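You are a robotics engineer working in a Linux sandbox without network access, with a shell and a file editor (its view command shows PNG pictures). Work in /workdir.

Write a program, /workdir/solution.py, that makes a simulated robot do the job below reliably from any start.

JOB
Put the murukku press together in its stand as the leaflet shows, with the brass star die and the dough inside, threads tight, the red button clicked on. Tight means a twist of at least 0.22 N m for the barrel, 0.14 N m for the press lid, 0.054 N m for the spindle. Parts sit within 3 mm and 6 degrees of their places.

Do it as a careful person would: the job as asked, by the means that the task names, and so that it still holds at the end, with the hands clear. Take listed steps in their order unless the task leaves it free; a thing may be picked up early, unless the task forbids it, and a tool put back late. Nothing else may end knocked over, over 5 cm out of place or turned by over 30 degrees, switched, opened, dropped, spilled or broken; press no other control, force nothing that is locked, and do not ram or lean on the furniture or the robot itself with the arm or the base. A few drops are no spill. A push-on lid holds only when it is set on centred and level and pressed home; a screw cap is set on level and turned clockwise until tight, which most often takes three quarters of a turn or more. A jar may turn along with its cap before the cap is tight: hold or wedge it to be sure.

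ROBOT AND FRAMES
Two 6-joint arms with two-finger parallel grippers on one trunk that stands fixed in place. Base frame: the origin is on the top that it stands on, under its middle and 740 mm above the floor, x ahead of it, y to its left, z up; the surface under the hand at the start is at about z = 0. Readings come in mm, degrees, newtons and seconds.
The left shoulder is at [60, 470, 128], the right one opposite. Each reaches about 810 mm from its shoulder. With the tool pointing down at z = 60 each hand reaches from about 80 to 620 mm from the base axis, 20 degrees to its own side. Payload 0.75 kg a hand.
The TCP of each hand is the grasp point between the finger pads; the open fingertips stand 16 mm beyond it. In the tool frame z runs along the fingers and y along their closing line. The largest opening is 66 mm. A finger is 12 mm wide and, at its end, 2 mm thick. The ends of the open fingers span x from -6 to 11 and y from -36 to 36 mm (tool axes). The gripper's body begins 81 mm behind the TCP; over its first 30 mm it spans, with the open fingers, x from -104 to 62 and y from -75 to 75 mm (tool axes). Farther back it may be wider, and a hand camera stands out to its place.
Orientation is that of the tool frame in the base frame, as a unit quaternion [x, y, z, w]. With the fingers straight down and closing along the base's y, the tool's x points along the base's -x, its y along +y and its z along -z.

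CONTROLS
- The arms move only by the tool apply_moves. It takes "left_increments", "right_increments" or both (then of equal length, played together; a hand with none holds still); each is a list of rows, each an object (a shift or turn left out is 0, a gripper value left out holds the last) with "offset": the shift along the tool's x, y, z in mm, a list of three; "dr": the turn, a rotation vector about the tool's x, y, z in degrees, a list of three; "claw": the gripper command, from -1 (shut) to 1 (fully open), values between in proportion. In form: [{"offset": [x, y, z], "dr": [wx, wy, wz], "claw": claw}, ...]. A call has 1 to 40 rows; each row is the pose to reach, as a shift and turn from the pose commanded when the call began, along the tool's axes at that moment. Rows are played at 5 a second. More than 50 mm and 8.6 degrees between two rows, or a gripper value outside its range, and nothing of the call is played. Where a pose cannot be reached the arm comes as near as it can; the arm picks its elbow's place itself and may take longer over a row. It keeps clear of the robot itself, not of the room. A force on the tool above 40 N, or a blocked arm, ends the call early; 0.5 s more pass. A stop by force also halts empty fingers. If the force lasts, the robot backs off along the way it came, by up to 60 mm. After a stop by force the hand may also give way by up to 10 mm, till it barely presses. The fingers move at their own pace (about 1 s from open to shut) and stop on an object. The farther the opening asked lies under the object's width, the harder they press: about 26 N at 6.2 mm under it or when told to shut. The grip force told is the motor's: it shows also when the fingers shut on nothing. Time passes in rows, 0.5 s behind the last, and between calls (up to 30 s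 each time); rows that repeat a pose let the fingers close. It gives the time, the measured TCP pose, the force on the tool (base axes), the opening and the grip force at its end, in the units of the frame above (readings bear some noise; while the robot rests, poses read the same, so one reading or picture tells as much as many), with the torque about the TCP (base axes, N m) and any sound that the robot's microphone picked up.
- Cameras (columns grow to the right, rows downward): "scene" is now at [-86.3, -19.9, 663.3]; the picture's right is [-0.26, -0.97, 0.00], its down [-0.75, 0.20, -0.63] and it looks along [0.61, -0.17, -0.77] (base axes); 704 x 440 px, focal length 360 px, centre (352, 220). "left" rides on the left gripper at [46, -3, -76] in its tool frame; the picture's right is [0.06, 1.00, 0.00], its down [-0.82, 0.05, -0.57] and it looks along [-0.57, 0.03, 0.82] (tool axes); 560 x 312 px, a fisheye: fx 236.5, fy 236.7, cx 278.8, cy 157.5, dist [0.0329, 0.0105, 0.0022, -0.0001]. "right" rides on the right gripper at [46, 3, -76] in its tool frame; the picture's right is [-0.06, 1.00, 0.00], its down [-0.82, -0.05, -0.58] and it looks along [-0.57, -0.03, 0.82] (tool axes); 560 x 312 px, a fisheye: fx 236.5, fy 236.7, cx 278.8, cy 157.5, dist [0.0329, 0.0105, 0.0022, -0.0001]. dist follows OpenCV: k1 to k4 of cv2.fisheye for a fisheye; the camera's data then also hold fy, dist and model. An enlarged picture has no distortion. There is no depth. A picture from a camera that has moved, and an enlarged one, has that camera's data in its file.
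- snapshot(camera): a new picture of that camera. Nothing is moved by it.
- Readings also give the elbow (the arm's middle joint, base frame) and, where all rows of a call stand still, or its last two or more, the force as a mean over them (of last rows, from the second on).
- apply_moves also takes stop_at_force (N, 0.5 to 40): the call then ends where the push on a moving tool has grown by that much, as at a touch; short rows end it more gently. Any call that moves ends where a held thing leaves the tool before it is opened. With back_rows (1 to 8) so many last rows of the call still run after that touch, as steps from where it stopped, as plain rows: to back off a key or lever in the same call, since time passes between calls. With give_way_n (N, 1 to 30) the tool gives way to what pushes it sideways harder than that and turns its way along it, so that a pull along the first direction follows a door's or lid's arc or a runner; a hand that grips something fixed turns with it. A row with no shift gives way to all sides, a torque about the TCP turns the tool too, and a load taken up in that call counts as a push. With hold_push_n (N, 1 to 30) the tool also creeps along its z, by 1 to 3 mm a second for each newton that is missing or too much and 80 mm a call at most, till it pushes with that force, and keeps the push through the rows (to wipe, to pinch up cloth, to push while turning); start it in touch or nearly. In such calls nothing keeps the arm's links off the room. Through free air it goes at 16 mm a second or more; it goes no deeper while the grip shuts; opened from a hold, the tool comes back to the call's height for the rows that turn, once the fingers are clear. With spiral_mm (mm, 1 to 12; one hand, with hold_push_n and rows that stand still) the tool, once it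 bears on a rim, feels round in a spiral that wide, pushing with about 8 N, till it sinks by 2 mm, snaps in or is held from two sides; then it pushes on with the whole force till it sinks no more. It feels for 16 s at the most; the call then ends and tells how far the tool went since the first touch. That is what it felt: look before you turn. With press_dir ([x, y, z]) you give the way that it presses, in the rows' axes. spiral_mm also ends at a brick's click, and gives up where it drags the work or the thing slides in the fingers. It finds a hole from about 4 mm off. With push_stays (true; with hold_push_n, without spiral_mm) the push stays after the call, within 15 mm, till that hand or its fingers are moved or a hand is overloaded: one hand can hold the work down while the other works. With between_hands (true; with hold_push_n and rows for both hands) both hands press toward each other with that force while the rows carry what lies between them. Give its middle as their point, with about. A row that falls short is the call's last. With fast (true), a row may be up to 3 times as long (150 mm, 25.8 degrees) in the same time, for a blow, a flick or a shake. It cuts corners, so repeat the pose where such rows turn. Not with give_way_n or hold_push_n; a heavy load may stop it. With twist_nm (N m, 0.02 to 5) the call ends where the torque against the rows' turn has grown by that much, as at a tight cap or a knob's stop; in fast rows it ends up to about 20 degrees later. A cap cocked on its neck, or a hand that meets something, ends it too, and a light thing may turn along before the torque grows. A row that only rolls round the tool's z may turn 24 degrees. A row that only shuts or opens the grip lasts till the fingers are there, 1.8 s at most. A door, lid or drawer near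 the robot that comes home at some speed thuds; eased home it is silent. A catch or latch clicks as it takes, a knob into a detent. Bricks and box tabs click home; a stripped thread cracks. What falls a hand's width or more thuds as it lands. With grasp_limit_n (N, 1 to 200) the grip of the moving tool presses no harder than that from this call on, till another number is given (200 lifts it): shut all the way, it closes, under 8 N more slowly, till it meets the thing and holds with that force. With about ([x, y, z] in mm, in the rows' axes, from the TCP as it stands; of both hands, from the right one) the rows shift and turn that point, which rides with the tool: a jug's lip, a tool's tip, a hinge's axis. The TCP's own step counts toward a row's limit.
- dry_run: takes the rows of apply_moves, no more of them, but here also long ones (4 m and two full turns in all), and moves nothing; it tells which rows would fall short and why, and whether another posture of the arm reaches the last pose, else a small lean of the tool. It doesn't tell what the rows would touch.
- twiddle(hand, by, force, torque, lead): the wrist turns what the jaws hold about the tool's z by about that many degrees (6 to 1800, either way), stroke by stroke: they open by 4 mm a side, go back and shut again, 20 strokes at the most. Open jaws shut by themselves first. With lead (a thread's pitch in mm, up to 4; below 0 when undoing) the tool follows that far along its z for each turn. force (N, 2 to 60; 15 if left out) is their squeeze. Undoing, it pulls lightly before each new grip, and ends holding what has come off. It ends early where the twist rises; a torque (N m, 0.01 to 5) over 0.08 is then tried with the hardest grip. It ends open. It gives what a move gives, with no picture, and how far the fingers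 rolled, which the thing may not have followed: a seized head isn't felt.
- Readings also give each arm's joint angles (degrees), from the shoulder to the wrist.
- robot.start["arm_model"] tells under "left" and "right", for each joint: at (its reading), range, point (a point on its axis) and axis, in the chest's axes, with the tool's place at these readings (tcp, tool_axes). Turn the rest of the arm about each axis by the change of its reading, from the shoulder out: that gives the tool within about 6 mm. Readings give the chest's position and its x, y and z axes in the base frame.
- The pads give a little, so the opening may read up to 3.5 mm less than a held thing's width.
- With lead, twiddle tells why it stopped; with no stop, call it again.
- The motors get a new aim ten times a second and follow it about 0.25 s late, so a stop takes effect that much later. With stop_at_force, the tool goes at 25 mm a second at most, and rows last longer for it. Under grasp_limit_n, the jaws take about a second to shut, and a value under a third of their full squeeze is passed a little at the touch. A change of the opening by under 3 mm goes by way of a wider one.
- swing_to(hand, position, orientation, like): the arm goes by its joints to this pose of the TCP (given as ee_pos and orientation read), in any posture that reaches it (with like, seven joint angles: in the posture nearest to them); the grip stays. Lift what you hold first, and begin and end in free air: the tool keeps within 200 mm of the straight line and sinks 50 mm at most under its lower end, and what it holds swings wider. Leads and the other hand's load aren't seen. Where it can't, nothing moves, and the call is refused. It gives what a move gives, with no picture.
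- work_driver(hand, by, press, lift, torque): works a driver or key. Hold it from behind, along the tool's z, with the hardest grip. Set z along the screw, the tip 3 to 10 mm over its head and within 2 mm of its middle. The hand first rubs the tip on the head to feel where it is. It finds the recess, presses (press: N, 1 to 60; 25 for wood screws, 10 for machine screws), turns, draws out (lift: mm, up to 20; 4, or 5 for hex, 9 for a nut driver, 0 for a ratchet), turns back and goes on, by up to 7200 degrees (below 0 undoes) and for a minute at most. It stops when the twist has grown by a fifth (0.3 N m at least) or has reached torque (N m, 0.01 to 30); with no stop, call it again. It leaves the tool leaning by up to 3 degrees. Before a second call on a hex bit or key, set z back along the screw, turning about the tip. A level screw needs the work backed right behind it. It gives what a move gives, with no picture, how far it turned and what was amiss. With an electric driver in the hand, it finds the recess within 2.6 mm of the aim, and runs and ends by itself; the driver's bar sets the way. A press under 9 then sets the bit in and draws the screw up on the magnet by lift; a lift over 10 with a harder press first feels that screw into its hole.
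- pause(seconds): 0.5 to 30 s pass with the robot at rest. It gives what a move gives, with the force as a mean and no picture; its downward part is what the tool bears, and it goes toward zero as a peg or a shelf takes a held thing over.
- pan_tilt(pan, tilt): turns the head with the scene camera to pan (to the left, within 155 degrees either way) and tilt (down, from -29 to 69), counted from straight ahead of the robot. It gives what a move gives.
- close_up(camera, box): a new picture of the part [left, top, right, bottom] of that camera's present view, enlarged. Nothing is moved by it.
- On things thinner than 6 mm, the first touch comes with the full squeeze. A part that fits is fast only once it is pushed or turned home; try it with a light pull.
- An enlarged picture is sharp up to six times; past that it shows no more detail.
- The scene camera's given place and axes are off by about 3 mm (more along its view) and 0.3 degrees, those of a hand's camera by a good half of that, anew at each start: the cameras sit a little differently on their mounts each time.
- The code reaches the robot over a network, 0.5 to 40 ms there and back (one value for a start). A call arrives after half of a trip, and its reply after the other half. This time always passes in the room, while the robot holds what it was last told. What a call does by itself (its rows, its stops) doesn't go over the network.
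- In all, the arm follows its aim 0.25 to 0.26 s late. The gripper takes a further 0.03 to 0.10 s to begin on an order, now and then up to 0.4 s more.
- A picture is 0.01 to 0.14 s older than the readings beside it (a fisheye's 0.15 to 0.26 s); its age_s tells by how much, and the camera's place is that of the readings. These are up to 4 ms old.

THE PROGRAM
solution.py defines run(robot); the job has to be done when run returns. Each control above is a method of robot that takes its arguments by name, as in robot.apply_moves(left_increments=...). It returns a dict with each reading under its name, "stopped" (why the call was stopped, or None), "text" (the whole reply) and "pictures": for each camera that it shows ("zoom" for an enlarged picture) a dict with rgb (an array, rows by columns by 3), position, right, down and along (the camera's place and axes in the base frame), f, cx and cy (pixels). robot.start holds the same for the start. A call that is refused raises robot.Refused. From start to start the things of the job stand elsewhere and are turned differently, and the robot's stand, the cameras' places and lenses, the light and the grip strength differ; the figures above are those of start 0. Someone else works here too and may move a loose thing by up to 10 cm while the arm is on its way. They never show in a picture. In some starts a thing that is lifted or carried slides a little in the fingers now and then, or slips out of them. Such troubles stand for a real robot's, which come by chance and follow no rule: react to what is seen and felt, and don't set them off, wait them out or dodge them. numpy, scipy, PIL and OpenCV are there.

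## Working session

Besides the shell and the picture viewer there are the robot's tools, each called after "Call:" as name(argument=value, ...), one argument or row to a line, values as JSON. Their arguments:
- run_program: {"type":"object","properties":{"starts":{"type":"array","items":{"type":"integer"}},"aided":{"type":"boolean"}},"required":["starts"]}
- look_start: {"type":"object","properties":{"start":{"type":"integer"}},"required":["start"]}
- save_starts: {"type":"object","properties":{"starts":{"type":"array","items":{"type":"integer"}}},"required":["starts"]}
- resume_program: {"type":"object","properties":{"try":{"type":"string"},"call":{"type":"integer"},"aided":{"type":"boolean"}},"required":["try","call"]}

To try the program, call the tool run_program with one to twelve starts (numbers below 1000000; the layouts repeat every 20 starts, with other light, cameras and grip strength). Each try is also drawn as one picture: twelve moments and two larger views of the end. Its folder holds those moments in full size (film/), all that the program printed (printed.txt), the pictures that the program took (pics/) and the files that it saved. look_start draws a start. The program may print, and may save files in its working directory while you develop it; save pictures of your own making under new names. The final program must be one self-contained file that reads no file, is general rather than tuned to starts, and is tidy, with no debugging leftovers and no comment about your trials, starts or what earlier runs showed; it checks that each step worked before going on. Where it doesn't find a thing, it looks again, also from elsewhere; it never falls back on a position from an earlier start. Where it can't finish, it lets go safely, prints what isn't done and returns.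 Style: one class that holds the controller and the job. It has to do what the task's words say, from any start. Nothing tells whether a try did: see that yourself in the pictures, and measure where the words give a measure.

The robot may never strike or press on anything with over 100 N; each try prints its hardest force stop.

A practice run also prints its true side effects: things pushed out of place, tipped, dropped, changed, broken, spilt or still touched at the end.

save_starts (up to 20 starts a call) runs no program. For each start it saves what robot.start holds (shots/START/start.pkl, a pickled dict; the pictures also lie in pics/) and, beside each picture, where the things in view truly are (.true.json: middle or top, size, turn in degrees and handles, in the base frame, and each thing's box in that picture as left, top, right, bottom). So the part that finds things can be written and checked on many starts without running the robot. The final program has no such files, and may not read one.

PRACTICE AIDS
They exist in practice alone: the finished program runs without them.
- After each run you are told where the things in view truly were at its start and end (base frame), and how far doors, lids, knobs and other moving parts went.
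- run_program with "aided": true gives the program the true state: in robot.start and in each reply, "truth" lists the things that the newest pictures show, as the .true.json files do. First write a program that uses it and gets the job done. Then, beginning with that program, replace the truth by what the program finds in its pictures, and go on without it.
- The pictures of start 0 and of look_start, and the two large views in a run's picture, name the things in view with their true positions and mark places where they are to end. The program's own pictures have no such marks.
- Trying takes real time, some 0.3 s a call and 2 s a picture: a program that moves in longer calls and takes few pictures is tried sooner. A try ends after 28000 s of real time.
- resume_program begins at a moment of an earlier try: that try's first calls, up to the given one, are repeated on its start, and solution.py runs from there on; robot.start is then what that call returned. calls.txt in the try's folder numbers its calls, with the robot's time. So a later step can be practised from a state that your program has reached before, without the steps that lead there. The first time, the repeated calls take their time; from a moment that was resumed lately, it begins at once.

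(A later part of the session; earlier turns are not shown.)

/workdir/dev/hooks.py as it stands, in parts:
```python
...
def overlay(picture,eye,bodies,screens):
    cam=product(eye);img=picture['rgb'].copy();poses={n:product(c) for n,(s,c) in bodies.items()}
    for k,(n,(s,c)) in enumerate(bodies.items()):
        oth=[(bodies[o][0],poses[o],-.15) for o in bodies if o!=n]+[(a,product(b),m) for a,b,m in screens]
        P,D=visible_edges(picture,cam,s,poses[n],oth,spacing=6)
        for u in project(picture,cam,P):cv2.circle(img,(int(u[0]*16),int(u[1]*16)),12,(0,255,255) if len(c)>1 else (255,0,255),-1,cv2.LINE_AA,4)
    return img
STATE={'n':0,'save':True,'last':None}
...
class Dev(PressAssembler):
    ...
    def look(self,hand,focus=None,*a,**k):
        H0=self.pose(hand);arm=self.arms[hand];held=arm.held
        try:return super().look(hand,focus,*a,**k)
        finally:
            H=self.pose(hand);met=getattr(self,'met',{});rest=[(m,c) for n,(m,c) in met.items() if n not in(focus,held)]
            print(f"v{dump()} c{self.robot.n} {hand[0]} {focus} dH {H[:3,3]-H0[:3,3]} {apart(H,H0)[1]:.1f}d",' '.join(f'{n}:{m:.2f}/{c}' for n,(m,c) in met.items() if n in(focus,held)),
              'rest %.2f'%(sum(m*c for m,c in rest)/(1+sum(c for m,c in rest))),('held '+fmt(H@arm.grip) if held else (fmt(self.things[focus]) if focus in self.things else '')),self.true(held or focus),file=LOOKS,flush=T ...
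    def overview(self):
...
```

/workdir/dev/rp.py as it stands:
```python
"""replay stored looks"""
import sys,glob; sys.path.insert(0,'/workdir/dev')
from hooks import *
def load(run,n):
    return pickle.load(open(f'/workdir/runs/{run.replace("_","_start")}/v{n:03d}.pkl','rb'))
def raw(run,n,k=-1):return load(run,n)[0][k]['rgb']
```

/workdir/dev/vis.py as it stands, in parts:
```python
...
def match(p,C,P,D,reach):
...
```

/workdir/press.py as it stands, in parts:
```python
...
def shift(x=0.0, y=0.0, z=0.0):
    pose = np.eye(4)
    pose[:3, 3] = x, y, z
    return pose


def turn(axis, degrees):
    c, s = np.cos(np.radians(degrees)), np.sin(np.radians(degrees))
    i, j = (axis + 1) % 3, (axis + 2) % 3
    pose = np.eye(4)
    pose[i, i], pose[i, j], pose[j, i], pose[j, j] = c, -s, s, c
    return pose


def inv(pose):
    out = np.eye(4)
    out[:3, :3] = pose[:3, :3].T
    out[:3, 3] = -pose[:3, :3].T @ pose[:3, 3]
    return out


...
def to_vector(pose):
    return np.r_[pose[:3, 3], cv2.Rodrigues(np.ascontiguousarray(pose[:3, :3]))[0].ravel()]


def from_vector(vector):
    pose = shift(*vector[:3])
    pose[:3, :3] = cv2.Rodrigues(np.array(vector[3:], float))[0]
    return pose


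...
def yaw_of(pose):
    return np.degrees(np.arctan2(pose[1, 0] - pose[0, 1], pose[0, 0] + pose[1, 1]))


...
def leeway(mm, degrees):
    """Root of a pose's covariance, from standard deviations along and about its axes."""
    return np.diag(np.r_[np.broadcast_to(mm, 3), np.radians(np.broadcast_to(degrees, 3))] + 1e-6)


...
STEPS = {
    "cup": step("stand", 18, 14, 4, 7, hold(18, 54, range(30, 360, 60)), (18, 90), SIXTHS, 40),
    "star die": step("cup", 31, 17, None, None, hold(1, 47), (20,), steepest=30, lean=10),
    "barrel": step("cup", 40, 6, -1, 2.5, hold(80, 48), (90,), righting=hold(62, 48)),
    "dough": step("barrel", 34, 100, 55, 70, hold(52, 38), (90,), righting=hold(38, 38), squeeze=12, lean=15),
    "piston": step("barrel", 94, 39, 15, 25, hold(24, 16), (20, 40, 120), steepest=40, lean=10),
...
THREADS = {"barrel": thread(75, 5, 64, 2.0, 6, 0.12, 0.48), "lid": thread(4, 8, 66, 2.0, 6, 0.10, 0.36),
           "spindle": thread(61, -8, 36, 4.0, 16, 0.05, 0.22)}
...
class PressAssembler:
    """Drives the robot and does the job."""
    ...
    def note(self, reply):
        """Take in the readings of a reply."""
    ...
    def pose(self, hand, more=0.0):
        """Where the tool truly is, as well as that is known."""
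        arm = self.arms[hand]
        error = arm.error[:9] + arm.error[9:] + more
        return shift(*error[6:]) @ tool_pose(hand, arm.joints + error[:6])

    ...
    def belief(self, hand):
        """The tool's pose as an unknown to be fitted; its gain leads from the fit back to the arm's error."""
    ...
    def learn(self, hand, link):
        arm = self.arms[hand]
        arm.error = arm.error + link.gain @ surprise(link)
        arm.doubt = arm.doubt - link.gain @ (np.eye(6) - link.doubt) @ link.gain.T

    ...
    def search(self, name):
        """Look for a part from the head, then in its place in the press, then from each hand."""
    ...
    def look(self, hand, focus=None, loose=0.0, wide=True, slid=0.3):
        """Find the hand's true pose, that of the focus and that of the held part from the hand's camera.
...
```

View /workdir/tmp/a.png

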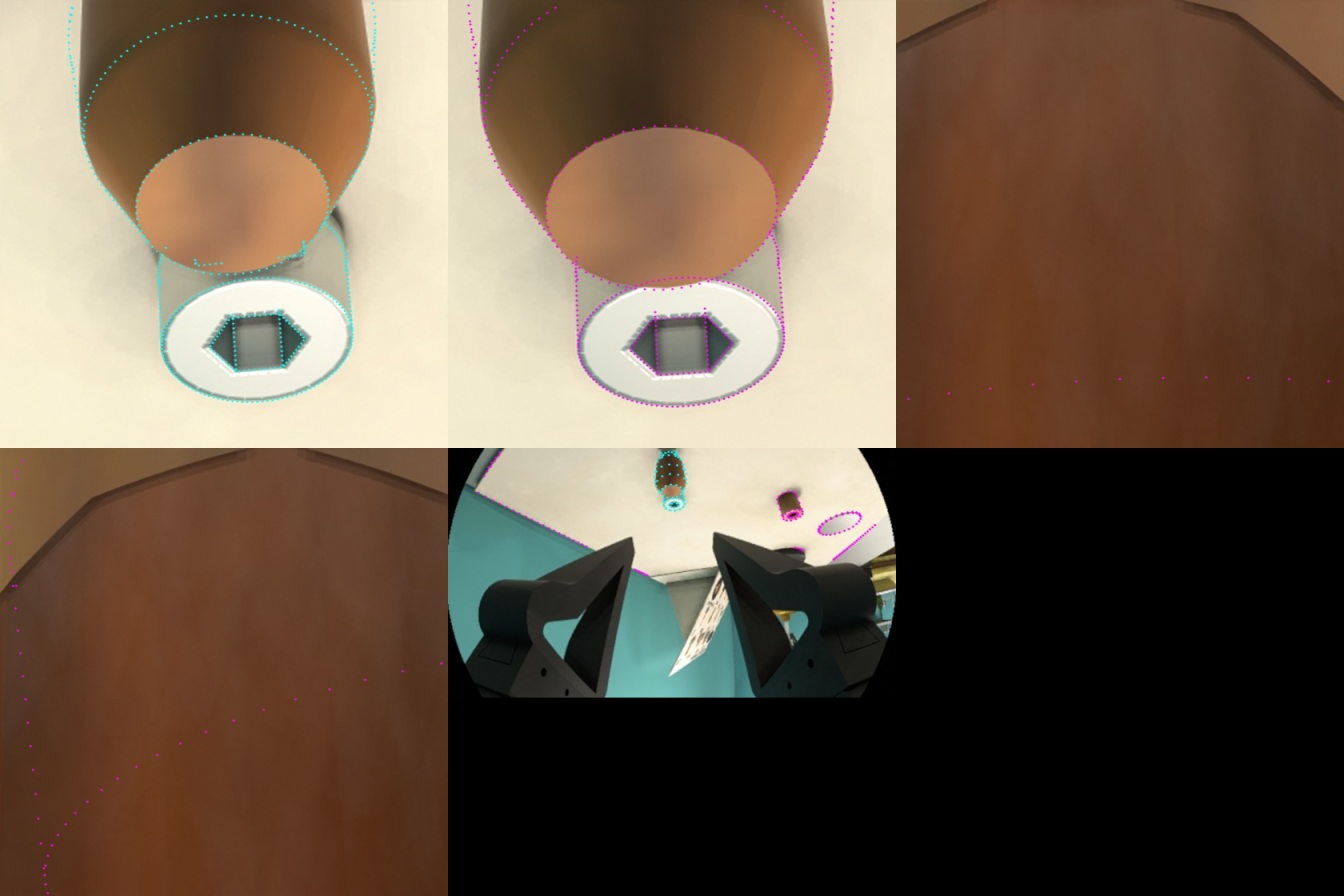

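View /workdir/tmp/b.png

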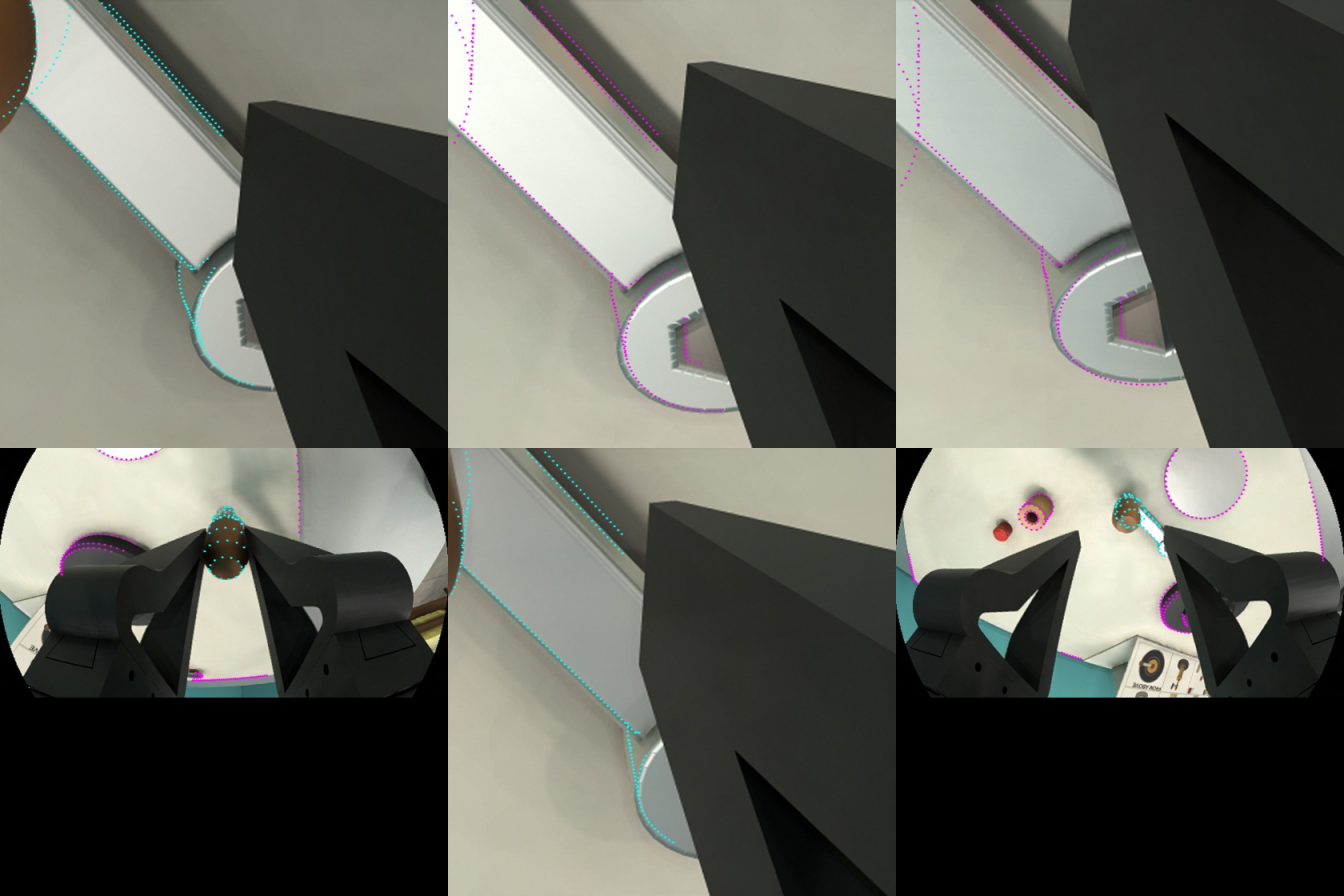

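```bash
cd /workdir; for r in 022_start4 021_start13 022_start0; do echo == $r; grep -B2 -A3 -E 'TROUBLE.*(left the tool|shifted)' runs/$r/log.txt | cut -c1-260 | grep -v '^the '; done; grep -h -B22 'left the tool' runs/022_start4/replies.txt | grep -E 'apply|_ee_pos|stopped|width' | cut -c1-200 | head -40
```

```text
== 022_start4
c14 t16 v3 PLAN cup direct 3.75 left [ 49.  28.  80.   2.  62. -12.] pitch 10
c31 t45 v10 took F[0.3, 0.4, -7.0] Mz0.09 w54.2 [263.8 232.8 44.3] tilt 0.4,-0.1 yaw 48  cup:T[265.0, 231.0] z[40.0, 64.0] y167 t0
c32 t46 v10 TROUBLE Trouble('the left arm was stopped in row 3 (left hand): the held thing left the tool; the commanded pose is now the measured one') ['fit:1539', 'put_in:1387', 'bring:1308', 'travel:1172', 'move:715', 'play:741']
c32 t46 v10 recover [('cup', 0.3), (None, 65.8)]
c43 t54 v11 survey cpu 20 stand [392.8 80.8 12.0] tilt 0.0,-0.0 yaw 30 T[395.0, 80.0] z[12.0, 40.0] y-90 t0 | cup [321. 229.  12.] | star die [422. 331.  24.] | barrel [263. 390.  11.] | dough [286. 144.   9.] | piston [266. -92.  13.] | lid [ 384. -358.   11.
--
c221 t326 v60 CHECK dough (array([-0.4,  2.3, -5.4]), np.float64(2.695137980114275)) T[395.0, 80.0] z[46.0, 106.0] y-137 t0
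c221 t326 v60 PLAN piston direct 2.52 left [49. 24. 65.  0. 80. -0.] pitch 10
c229 t342 v63 TROUBLE Trouble('the left arm was stopped in row 1 (left hand): the held thing left the tool; the commanded pose is now the measured one') ['fit:1539', 'put_in:1380', 'take:1292', 'move:715', 'play:741']
c229 t342 v63 recover [(None, 38.2), (None, 65.8)]
c231 t344 v63 PLAN piston direct 2.52 left [49. 24. 65.  0. 80. -0.] pitch 10
c248 t364 v70 took F[-0.3, 0.7, -4.4] Mz0.06 w16.2 [261.9 -92.7 46.3] tilt 0.2,-0.8 yaw 2  piston:T[266.0, -92.0] z[14.0, 46.0] y32 t0
c249 t366 v70 TROUBLE Trouble('the left arm was stopped in row 2 (left hand): the held thing left the tool; the commanded pose is now the measured one') ['fit:1539', 'put_in:1387', 'bring:1308', 'travel:1172', 'move:715', 'play:741']
c249 t366 v70 recover [('piston', 0.0), (None, 65.8)]
c261 t380 v71 survey cpu 121 stand [392.8 80.8 12.0] tilt 0.0,-0.0 yaw 30 T[395.0, 80.0] z[12.0, 40.0] y-90 t0 | piston [265. -92.  13.] | lid [ 384. -358.   11.] | spindle [ 414. -170.   12.] | crank [366. -46.  12.] | button NONE
== 021_start13
c91 t125 v27 PLAN star die direct 2.91 left [57. 31. 76.  1. 63. -3.] pitch 10
c105 t151 v32 took F[-0.5, -0.3, -4.3] Mz-0.02 w38.9 [375.2 277.7 54.1] tilt -0.2,0.3 yaw -0  star die:T[374.0, 282.0] z[24.0, 27.0] y-86 t0
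c106 t152 v32 TROUBLE Trouble('the left arm was stopped in row 3 (left hand): the held thing left the tool; the commanded pose is now the measured one') ['fit:1465', 'put_in:1329', 'bring:1250', 'travel:1121', 'move:712', 'play:738']
c106 t152 v32 recover [('star die', 0.0), (None, 66.2)]
c117 t160 v33 survey cpu 81 stand [344.9 28.1 12.0] tilt -0.0,-0.0 yaw 30 T[345.0, 30.0] z[12.0, 40.0] y-90 t0 | star die [374. 280.  24.] | barrel [259. 227.  11.] | dough [ 450. -280.    9.] | piston [145.0 -240.5 8.0] tilt -36.3,-0.2 yaw -82 | lid [151.  61
== 022_start0
32 apply_moves {'left_increments': 21} time: 46.2
left_ee_pos: [267.5, 228.5, 102.0]
left_gripper_width: 0.3
right_ee_pos: [297.2, -479.5, 238.8]
right_gripper_width: 65.8
stopped in row 3 (left hand): the held thing left the tool; the commanded pose is now the measured one
229 apply_moves {'left_increments': 1} time: 341.9
left_ee_pos: [269.4, -88.0, 41.2]
left_gripper_width: 38.2
right_ee_pos: [296.7, -479.7, 238.5]
right_gripper_width: 65.8
stopped in row 1 (left hand): the held thing left the tool; the commanded pose is now the measured one
249 apply_moves {'left_increments': 21} time: 365.6
left_ee_pos: [267.2, -89.4, 92.3]
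left_gripper_width: 0.0
right_ee_pos: [296.7, -479.7, 238.5]
right_gripper_width: 65.8
stopped in row 2 (left hand): the held thing left the tool; the commanded pose is now the measured one
```

```bash
cd /workdir; grep -E '^v(8|9|10|6[1-9]|70) ' runs/022_start4/looks.txt | cut -c1-190; grep -E '^(2[2-9]|3[01]|22[5-9]|24[3-8]) ' -A7 runs/022_start4/replies.txt | grep -E 'apply|left_ee|left_wrist|left_grip' | cut -c1-80 | paste - - - - - | cut -c1-250; grep -h -E 'took' runs/02[12]_start*/log.txt | awk '{print $(NF-4)}' | head -0; sed -n '/c117/,/PLAN barrel/p' runs/021_start13/log.txt | cut -c1-220;  grep -h -E 'took' runs/02[12]_start*/log.txt | grep -oE 'w[0-9.]+ |(cup|die|barrel|dough|piston|lid|spindle|crank|button):' | paste - - | sort -k2,2 -k1,1 | awk '{a[$2]=a[$2]" "$1}END{for(k in a)print k,a[k]}'
```

```text
v8 c25 l cup dH [ 1.7 -2.2  1.5] 0.5d cup:0.99/2110 rest 0.97 [267.0 231.1 11.9] tilt -0.1,-0.0 yaw 48 T[268.0, 230.0] z[12.0, 36.0] y168 t0
v9 c27 l cup dH [-0.1  0.2 -1.8] 0.2d cup:0.98/2107 rest 0.90 [267.0 231.1 11.9] tilt -0.1,-0.0 yaw 48 T[268.0, 230.0] z[12.0, 36.0] y168 t0
v10 c29 l cup dH [0.4 0.1 0.3] 0.0d cup:0.98/2059 rest 0.87 [267.0 231.1 11.9] tilt -0.1,-0.0 yaw 48 T[268.0, 230.0] z[12.0, 36.0] y168 t0
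v61 c224 l piston dH [-1.  -1.7  5.2] 0.6d piston:0.95/964 rest 0.88 [263.0 -92.7 16.4] tilt 0.1,0.2 yaw 2 T[267.0, -92.0] z[14.0, 46.0] y33 t0
v62 c226 l piston dH [-1.2 -0.7  4.1] 0.3d piston:0.98/751 rest 0.98 [263.0 -92.7 16.4] tilt 0.1,0.2 yaw 2 T[267.0, -92.0] z[14.0, 46.0] y33 t0
v63 c228 l piston dH [-0.7  0.3 -2. ] 0.2d piston:0.99/642 rest 0.98 [263.0 -92.7 16.4] tilt 0.1,0.2 yaw 2 T[267.0, -92.0] z[14.0, 46.0] y33 t0
v64 c234 l piston dH [ 0.3 -0.6  2.4] 0.2d piston:0.95/964 rest 0.85 [263.5 -93.8 16.9] tilt 0.2,-0.1 yaw 2 T[267.0, -93.0] z[14.0, 46.0] y31 t0
v65 c236 l piston dH [-1.  -0.3  2.6] 0.1d piston:0.98/758 rest 0.98 [263.5 -93.8 16.9] tilt 0.2,-0.1 yaw 2 T[267.0, -93.0] z[14.0, 46.0] y31 t0
v66 c238 l piston dH [-0.5 -1.   2.2] 0.2d piston:0.98/716 rest 0.97 [263.5 -93.8 16.9] tilt 0.2,-0.1 yaw 2 T[267.0, -93.0] z[14.0, 46.0] y31 t0
v67 c240 l piston dH [ 0.2 -0.2 -0.9] 0.1d piston:0.99/668 rest 0.98 [263.5 -93.8 16.9] tilt 0.2,-0.1 yaw 2 T[267.0, -93.0] z[14.0, 46.0] y31 t0
v68 c242 l piston dH [-0.2  1.2 -3.6] 0.5d piston:0.99/636 rest 0.98 [263.5 -93.8 16.9] tilt 0.2,-0.1 yaw 2 T[267.0, -93.0] z[14.0, 46.0] y31 t0
v69 c244 l piston dH [ 0.7 -0.2  1.1] 0.1d piston:0.98/710 rest 0.98 [263.5 -93.8 16.9] tilt 0.2,-0.1 yaw 2 T[267.0, -93.0] z[14.0, 46.0] y31 t0
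v70 c246 l piston dH [-0.7 -0.5  0.7] 0.1d piston:0.98/703 rest 0.98 [263.5 -93.8 16.9] tilt 0.2,-0.1 yaw 2 T[267.0, -93.0] z[14.0, 46.0] y31 t0
22 apply_moves {'left_increments': 1} time: 36.9	left_ee_pos: [268.9, 233.9, 38.1]	left_wrist_force: [3.7, -1.7, -2.8]	left_gripper_width: 65.9	left_grip_force: 0.0
24 apply_moves {'left_increments': 1} time: 38.4	left_ee_pos: [268.3, 234.2, 37.0]	left_wrist_force: [-4.0, 5.2, 0.2]	left_gripper_width: 65.9	left_grip_force: 0.0
26 apply_moves {'left_increments': 1} time: 40.0	left_ee_pos: [268.9, 233.7, 39.7]	left_wrist_force: [-0.4, 1.2, -5.9]	left_gripper_width: 65.9	left_grip_force: 0.0
28 apply_moves {'left_increments': 1} time: 41.5	left_ee_pos: [269.6, 231.7, 42.3]	left_wrist_force: [0.2, 0.2, -3.6]	left_gripper_width: 65.9	left_grip_force: 0.1
30 apply_moves {'left_increments': 1, 'grasp_limit_n': 200} time: 43.9	left_ee_pos: [269.7, 230.9, 43.1]	left_wrist_force: [1.4, -1.1, 0.1]	left_gripper_width: 53.3	left_grip_force: 30.3
31 apply_moves {'left_increments': 3} time: 45.0	left_ee_pos: [266.5, 232.2, 75.5]	left_wrist_force: [0.3, 0.4, -7.0]	left_gripper_width: 54.2	left_grip_force: 0.3
225 apply_moves {'left_increments': 3} time: 337.3	left_ee_pos: [266.7, -87.8, 66.1]	left_wrist_force: [0.6, -2.3, 2.9]	left_gripper_width: 39.0	left_grip_force: 0.0
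227 apply_moves {'left_increments': 3} time: 339.7	left_ee_pos: [269.0, -89.0, 40.2]	left_wrist_force: [-4.7, 8.9, 5.4]	left_gripper_width: 38.5	left_grip_force: 7.6
229 apply_moves {'left_increments': 1} time: 341.9	left_ee_pos: [269.4, -88.0, 41.2]	left_wrist_force: [-4.8, 10.6, -1.4]	left_gripper_width: 38.2	left_grip_force: 0.1
243 apply_moves {'left_increments': 1} time: 359.2	left_ee_pos: [270.1, -91.2, 48.6]	left_wrist_force: [5.3, -13.3, -1.1]	left_gripper_width: 38.1	left_grip_force: 0.1
245 apply_moves {'left_increments': 1} time: 361.0	left_ee_pos: [268.0, -89.6, 48.5]	left_wrist_force: [-4.5, 12.2, -0.4]	left_gripper_width: 38.1	left_grip_force: 0.0
247 apply_moves {'left_increments': 1, 'grasp_limit_n': 200} time: 363.3	left_ee_pos: [267.8, -89.9, 48.5]	left_wrist_force: [-2.8, 7.2, 1.3]	left_gripper_width: 14.9	left_grip_force: 29.6
248 apply_moves {'left_increments': 3} time: 364.5	left_ee_pos: [266.9, -89.1, 79.0]	left_wrist_force: [-0.3, 0.7, -4.4]	left_gripper_width: 16.2	left_grip_force: 0.1
c117 t160 v33 survey cpu 81 stand [344.9 28.1 12.0] tilt -0.0,-0.0 yaw 30 T[345.0, 30.0] z[12.0, 40.0] y-90 t0 | star die [374. 280.  24.] | barrel [259. 227.  11.] | dough [ 450. -280.    9.] | piston [145.0 -240.5 8.0]
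c117 t160 v33 PLAN star die direct 2.91 left [57. 31. 76.  1. 63. -3.] pitch 10
c126 t188 v36 took F[0.3, -0.2, -5.0] Mz0.02 w43.5 [372.5 278.8 56.6] tilt -0.6,-0.1 yaw -0  star die:T[372.0, 282.0] z[58.0, 62.0] y-87 t0
c140 t204 v39 CHECK star die (array([ 0.3, -1.1, -1.2]), np.float64(2.7579880875521146)) T[344.0, 29.0] z[43.0, 46.0] y-106 t0
c140 t204 v39 PLAN barrel direct 1.90 left [57. 28. 66.  1. 76. -3.] pitch 10
lid:  w19.7 w20.0 w20.0 w20.0 w20.1 w20.8 w21.1 w21.2 w21.3
dough:  w36.7 w36.7 w36.8 w36.8 w36.8 w36.9 w36.9 w37.0 w37.0 w37.1 w37.1
barrel:  w46.6 w46.6 w46.6 w46.8 w46.8 w47.2 w47.3 w47.3 w47.4 w47.5 w47.5 w47.5 w47.6 w47.7 w47.7 w47.7 w47.8
button:  w16.6 w16.8 w17.1
piston:  w14.7 w14.9 w14.9 w15.0 w15.0 w15.0 w15.1 w15.1 w15.2 w16.2
die:  w38.9 w43.5 w44.7 w44.7 w45.0 w45.0 w45.0 w45.1 w45.1 w45.2 w45.2 w45.3 w45.3
crank:  w19.3 w19.5 w19.7 w20.0 w20.4 w21.5 w21.5 w21.6 w21.6 w21.7 w21.7 w21.7 w21.7 w21.8
spindle:  w20.5 w20.6 w20.6 w20.6 w20.6 w20.7 w20.7 w20.8 w20.9 w20.9 w21.0 w21.0
cup:  w53.2 w53.3 w53.4 w53.4 w53.4 w53.4 w53.5 w53.5 w53.6 w53.6 w53.6 w53.7 w54.2
```

```bash
cd /workdir; cat > dev/replay022.py <<'E'
"""passive replay of the looks of an old run with the present look()"""
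import sys,re; sys.path.insert(0,'/workdir/dev')
from rp import *
import press
run=sys.argv[1];lo,hi=(int(a) for a in sys.argv[2:4]) if len(sys.argv)>3 else (0,999)
d='/workdir/runs/'+run.replace('_','_start')
replies=[]
for l in open(d+'/replies.txt'):
    m=re.match(r'(\d+) \w+ \{',l)
    if m:replies.append((int(m.group(1)),{}))
    m=re.match(r'((left|right)_(ee_pos|orientation|gripper_width)): (.*)',l)
    if m:replies[-1][1][m.group(1)]=json.loads(m.group(4))
class R:
    def __init__(s):
        pics={}
        for c in('left','right','scene'):
            j=json.load(open(f'{d}/pics/000_{c}.json'));j['rgb']=np.array(Image.open(f'{d}/pics/000_{c}.png').convert('RGB'));pics[c]=j
        s.start=dict(replies[0][1],pictures=pics)
A=PressAssembler(R());queue=[]
A.wide_picture=lambda c:dict(queue.pop(0));A.close_picture=lambda *a:dict(queue.pop(0))
k=0;stand=None;prev={}
for l in open(d+'/looks.txt'):
    if l[0]!='v':continue
    w=l.split();v,c,hand,focus=int(w[0][1:]),int(w[1][1:]),{'l':'left','r':'right'}[w[2]],None if w[3]=='None' else w[3]
    if v>hi:break
    while k<len(replies) and replies[k][0]<=c:
        if 'left_ee_pos' in replies[k][1]:A.note(replies[k][1])
        k+=1
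    pics,cam,poses,scr=load(run,v);arm=A.arms[hand];tool=scr[1][1];arm.mount=inv(tool)@cam
    held=list(poses)[-1] if ' held ' in l else None
    bad='dH [0. 0. 0.]' in l
    if v<lo:
        if not bad:
            link=A.belief(hand);S=link.spread@link.spread.T;M=leeway(.7,.15)**2;K=S@np.linalg.inv(S+M)
            link.pose=link.prior@from_vector(K@to_vector(inv(link.prior)@tool));Si=np.linalg.inv(link.spread);link.doubt=Si@(S-K@S)@Si.T;A.learn(hand,link)
        continue
    if stand is None:stand=poses['stand']
    A.things={n:P for n,P in poses.items() if n!=held};A.things['leaflet']=scr[0][1];A.things['stand']=stand;A.built=['stand']
    T=re.search(r'z\[([-\d.]+),',l);zt=float(T.group(1)) if T else None
    for n in STEPS:
        if n in A.things and np.hypot(*(A.things[n]-stand)[:2,3])<12:
            z=12+STEPS[n].rest-(THREADS[n].travel if n in THREADS else 0)
            if n==focus and not held and zt is not None:z=zt
            else:A.built.append(n)
            A.things[n]=shift(*stand[:2,3],z)@turn(2,yaw_of(A.things[n]))
    arm.held=held;arm.grip=inv(tool)@poses[held] if held else None
    wide=len(pics)==2 or not focus;onpress=focus in A.things and np.hypot(*(A.things[focus]-stand)[:2,3])<12
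    loose=0
    if focus and not held and wide:loose=3 if not onpress else 0 if bad or re.search(r'tilt -?0.0,-?0.0',l) else 2
    queue[:]=pics;H0=A.pose(hand);t=time.time();err=''
    try:A.look(hand,focus,loose,wide,2 if held and wide else .3)
    except Exception as e:
        if not isinstance(e,getattr(press,'Trouble',RuntimeError)):raise
        err=str(e)
    met=A.met;rest=[(m,c) for n,(m,c) in met.items() if n not in(focus,held)];H=A.pose(hand)
    old=re.search(r'((\w+:[\d.]+/\d+ )*)rest ([\d.]+)',l)
    miss=(A.things[focus]-shift(*stand[:2,3],zt))[:3,3] if loose and onpress and focus in A.things else ''
    print(f'v{v}',hand[0],focus,'W' if wide else ' ',loose,'dH',H[:3,3]-H0[:3,3],'vs old',(H-tool)[:3,3],' '.join(f'{n}:{m:.2f}/{c}' for n,(m,c) in met.items() if n in(focus,held)),'rest %.2f'%(sum(m*c for m,c in rest)/(1+sum(c for m,c in rest))),'| old',old.group(0),'|',miss,err,'%.1fs'%(time.time()-t),flush=True)
    if os.environ.get('SHOW'):
        pictures,eye,bodies,screens=STATE['last']
        for i,p in enumerate(pictures):Image.fromarray(overlay(p,eye,bodies,screens)).save(f'/workdir/tmp/r{v}{"ab"[i]}.png')
E
cat runs/022_start14/pics/000_left.json | head -c 600; echo; time python3 dev/replay022.py 022_14 66 104
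```

```text
{"position": [295.6, 83.8, 300.6], "right": [-0.0537, 0.9984, 0.0166], "down": [0.8235, 0.035, 0.5662], "along": [0.5647, 0.044, -0.8242], "f": 236.5, "cx": 278.8, "cy": 157.5, "fy": 236.7, "dist": [0.0329, 0.0105, 0.0022, -0.0001], "model": "fisheye", "age_s": 0.165}
v66 r barrel   0 dH [-0.   0.4 -1.6] vs old [-0.8  0.5  0.2] barrel:0.96/132 lid:0.95/601 rest 0.74 | old barrel:0.96/135 lid:0.95/601 rest 0.76 |   1.5s
v67 r barrel   0 dH [ 0.3  0.5 -0.4] vs old [-0.7  0.5 -0.8] barrel:0.95/127 lid:0.95/601 rest 0.79 | old barrel:0.97/130 lid:0.95/601 rest 0.76 |   1.2s
v68 r barrel   0 dH [ 0.6  0.  -0.4] vs old [-0.4  0.4 -0.2] barrel:0.91/122 lid:0.94/602 rest 0.76 | old barrel:0.90/124 lid:0.94/602 rest 0.77 |   1.1s
v69 r lid W 2 dH [-0.7  1.5 -1.2] vs old [-1.1  0.5 -1.1] lid:0.83/997 rest 0.82 | old lid:0.84/997 rest 0.85 | [ 0.4  0.8 -2.9]  1.4s
v70 r lid W 0 dH [0. 0. 0.] vs old [2.  2.1 5.6] lid:0.40/1016 rest 0.62 | old lid:0.40/1016 rest 0.61 |  the lid is not where it was 1.1s
v72 r lid W 2 dH [-1.8  0.1 -3.4] vs old [-0.5  1.4 -0.5] lid:0.81/1011 rest 0.66 | old lid:0.81/1012 rest 0.67 | [-0.   0.1 -4.8]  1.4s
v73 r lid W 0 dH [-0.4 -0.2  4.2] vs old [-0.3  0.5 -0. ] lid:0.72/1014 rest 0.67 | old lid:0.68/1015 rest 0.68 |   1.0s
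v74 r lid   0 dH [0. 0. 0.] vs old [-1.7 -0.7 -3.8] lid:0.45/790 rest 0.64 | old lid:0.39/789 rest 0.66 |  the lid is not where it was 0.9s
v76 r lid W 2 dH [-0.7 -0.4 -3.6] vs old [ 0.3  0.7 -0.3] lid:0.82/1012 rest 0.66 | old lid:0.82/1012 rest 0.66 | [ 0.6 -0.5 -4.6]  1.5s
v77 r lid W 0 dH [-1.7 -0.2  2. ] vs old [-0.2  0.7 -0.3] lid:0.64/1018 rest 0.71 | old lid:0.63/1018 rest 0.70 |   1.1s
v78 r lid   0 dH [0.6 1.6 5.1] vs old [-0.4  0.4  0.3] lid:0.98/790 rest 0.86 | old lid:0.97/790 rest 0.85 |   0.7s
v79 r lid   0 dH [ 0.7  0.1 -1.8] vs old [-0.2  0.3  0.2] lid:0.98/790 rest 0.60 | old lid:0.98/790 rest 0.64 |   0.8s
v80 r lid   0 dH [0.6 1.4 0.1] vs old [-0.4  0.3 -0. ] lid:0.99/786 rest 0.77 | old lid:0.98/786 rest 0.76 |   0.8s
v81 r lid   0 dH [-0.1  0.5 -1.3] vs old [-0.2  0.2 -0. ] lid:0.98/785 rest 0.72 | old lid:0.99/785 rest 0.70 |   0.8s
v82 r lid   0 dH [0.3 1.  0.5] vs old [-0.3  0.4  0.2] lid:0.98/786 rest 0.66 | old lid:0.98/787 rest 0.64 |   1.2s
v83 r lid   0 dH [ 0.1 -0.8  0. ] vs old [-0.5  0.4  0. ] lid:0.99/786 rest 0.85 | old lid:0.99/786 rest 0.81 |   1.0s
v84 r lid   0 dH [ 0.1  0.9 -0. ] vs old [-0.4  0.4 -0.1] lid:0.98/787 rest 0.69 | old lid:0.99/787 rest 0.69 |   0.8s
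v85 r lid W 2 dH [ 1.1  1.1 -7.3] vs old [-0.1  0.4  0.1] lid:0.84/997 rest 0.60 | old lid:0.84/995 rest 0.59 | [ 2.3  1.7 -5.4]  1.4s
v86 r spindle W 3 dH [-0.5  0.7  2.5] vs old [-0.   0.5 -0.1] spindle:0.95/759 rest 0.80 | old spindle:0.94/682 rest 0.80 |   1.0s
v87 r spindle   0 dH [ 0.6 -0.5  2.8] vs old [ 0.4  0.2 -0.5] spindle:1.00/610 rest 0.00 | old spindle:0.99/540 rest 0.50 |   0.5s
v88 r spindle   0 dH [0.7 0.  0.5] vs old [ 0.4  0.2 -0.2] spindle:0.99/592 rest 0.00 | old spindle:0.98/526 rest 0.00 |   0.5s
v89 r spindle   0 dH [ 0.3  0.2 -1.6] vs old [0.3 0.1 0. ] spindle:0.99/604 rest 0.00 | old spindle:0.99/536 rest 0.00 |   0.7s
v90 r spindle   0 dH [0.4 0.9 0.1] vs old [ 0.3  0.  -0.1] spindle:0.98/595 rest 0.00 | old spindle:0.98/531 rest 0.00 |   0.6s
v91 r spindle   0 dH [-0.4 -0.4 -0.6] vs old [ 0.4  0.1 -0.1] spindle:0.99/602 rest 0.00 | old spindle:0.99/539 rest 0.00 |   0.4s
v92 r lid W 0 dH [-1.1  0.5  1. ] vs old [-0.4  0.4  0. ] lid:0.86/387 spindle:0.95/552 rest 0.89 | old lid:0.86/387 spindle:0.94/500 rest 0.89 |   1.2s
v93 r lid   0 dH [ 0.1  0.6 -1.9] vs old [-0.4  0.3  0. ] lid:0.87/337 spindle:0.99/390 rest 0.82 | old lid:0.87/339 spindle:0.99/352 rest 0.81 |   0.8s
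v94 r lid   0 dH [ 0.1 -0.3  1.4] vs old [-0.4  0.3 -0.1] lid:0.89/337 spindle:0.99/393 rest 0.81 | old lid:0.90/335 spindle:0.99/354 rest 0.80 |   0.8s
v95 r lid   0 dH [0.1 0.1 0.3] vs old [-0.4  0.3  0. ] lid:0.89/342 spindle:1.00/392 rest 0.82 | old lid:0.89/342 spindle:0.99/354 rest 0.81 |   0.8s
v96 r lid   0 dH [ 0.   0.  -0.1] vs old [-0.4  0.3  0. ] lid:0.89/345 spindle:0.98/391 rest 0.76 | old lid:0.89/346 spindle:0.99/352 rest 0.76 |   0.8s
v97 r lid   0 dH [0.  0.3 0.1] vs old [-0.3  0.3 -0. ] lid:0.84/356 spindle:0.97/387 rest 0.79 | old lid:0.85/357 spindle:0.98/352 rest 0.80 |   0.7s
v98 r lid   0 dH [-0.2 -0.3  0. ] vs old [-0.1  0.1 -0.1] lid:0.91/357 spindle:0.98/392 rest 0.80 | old lid:0.91/357 spindle:0.97/352 rest 0.79 |   0.8s
v99 r lid   0 dH [-0.5  0.1  0. ] vs old [-0.4  0.3 -0. ] lid:0.93/356 spindle:0.97/392 rest 0.77 | old lid:0.92/356 spindle:0.98/353 rest 0.77 |   0.7s
v100 r lid   0 dH [0.1 0.1 0. ] vs old [-0.4  0.3 -0. ] lid:0.93/357 spindle:0.98/391 rest 0.80 | old lid:0.93/357 spindle:0.98/354 rest 0.79 |   0.8s
v101 r lid   0 dH [ 0.1  0.4 -0.7] vs old [-0.4  0.3  0.1] lid:0.93/358 spindle:0.97/390 rest 0.78 | old lid:0.93/358 spindle:0.98/350 rest 0.77 |   0.8s
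v102 r spindle W 2 dH [-1.2  0.4 -6.9] vs old [-0.4  0.5 -0.1] spindle:0.86/740 rest 0.83 | old spindle:0.86/662 rest 0.82 | [-0.  -0.6 -6.5]  1.3s
v103 r spindle W 2 dH [0.6 2.  6.9] vs old [-0.1  0.7 -0.7] spindle:0.90/759 rest 0.72 | old spindle:0.90/688 rest 0.72 | [2.4 4.6 1.4]  1.2s
v104 r spindle W 2 dH [-1.7  0.3  0.6] vs old [-0.4  0.5 -0.3] spindle:0.95/747 rest 0.92 | old spindle:0.96/664 rest 0.92 | [0.8 0.9 1.1]  1.2s
real	0m37.065s
user	0m57.140s
sys	0m0.703s
```

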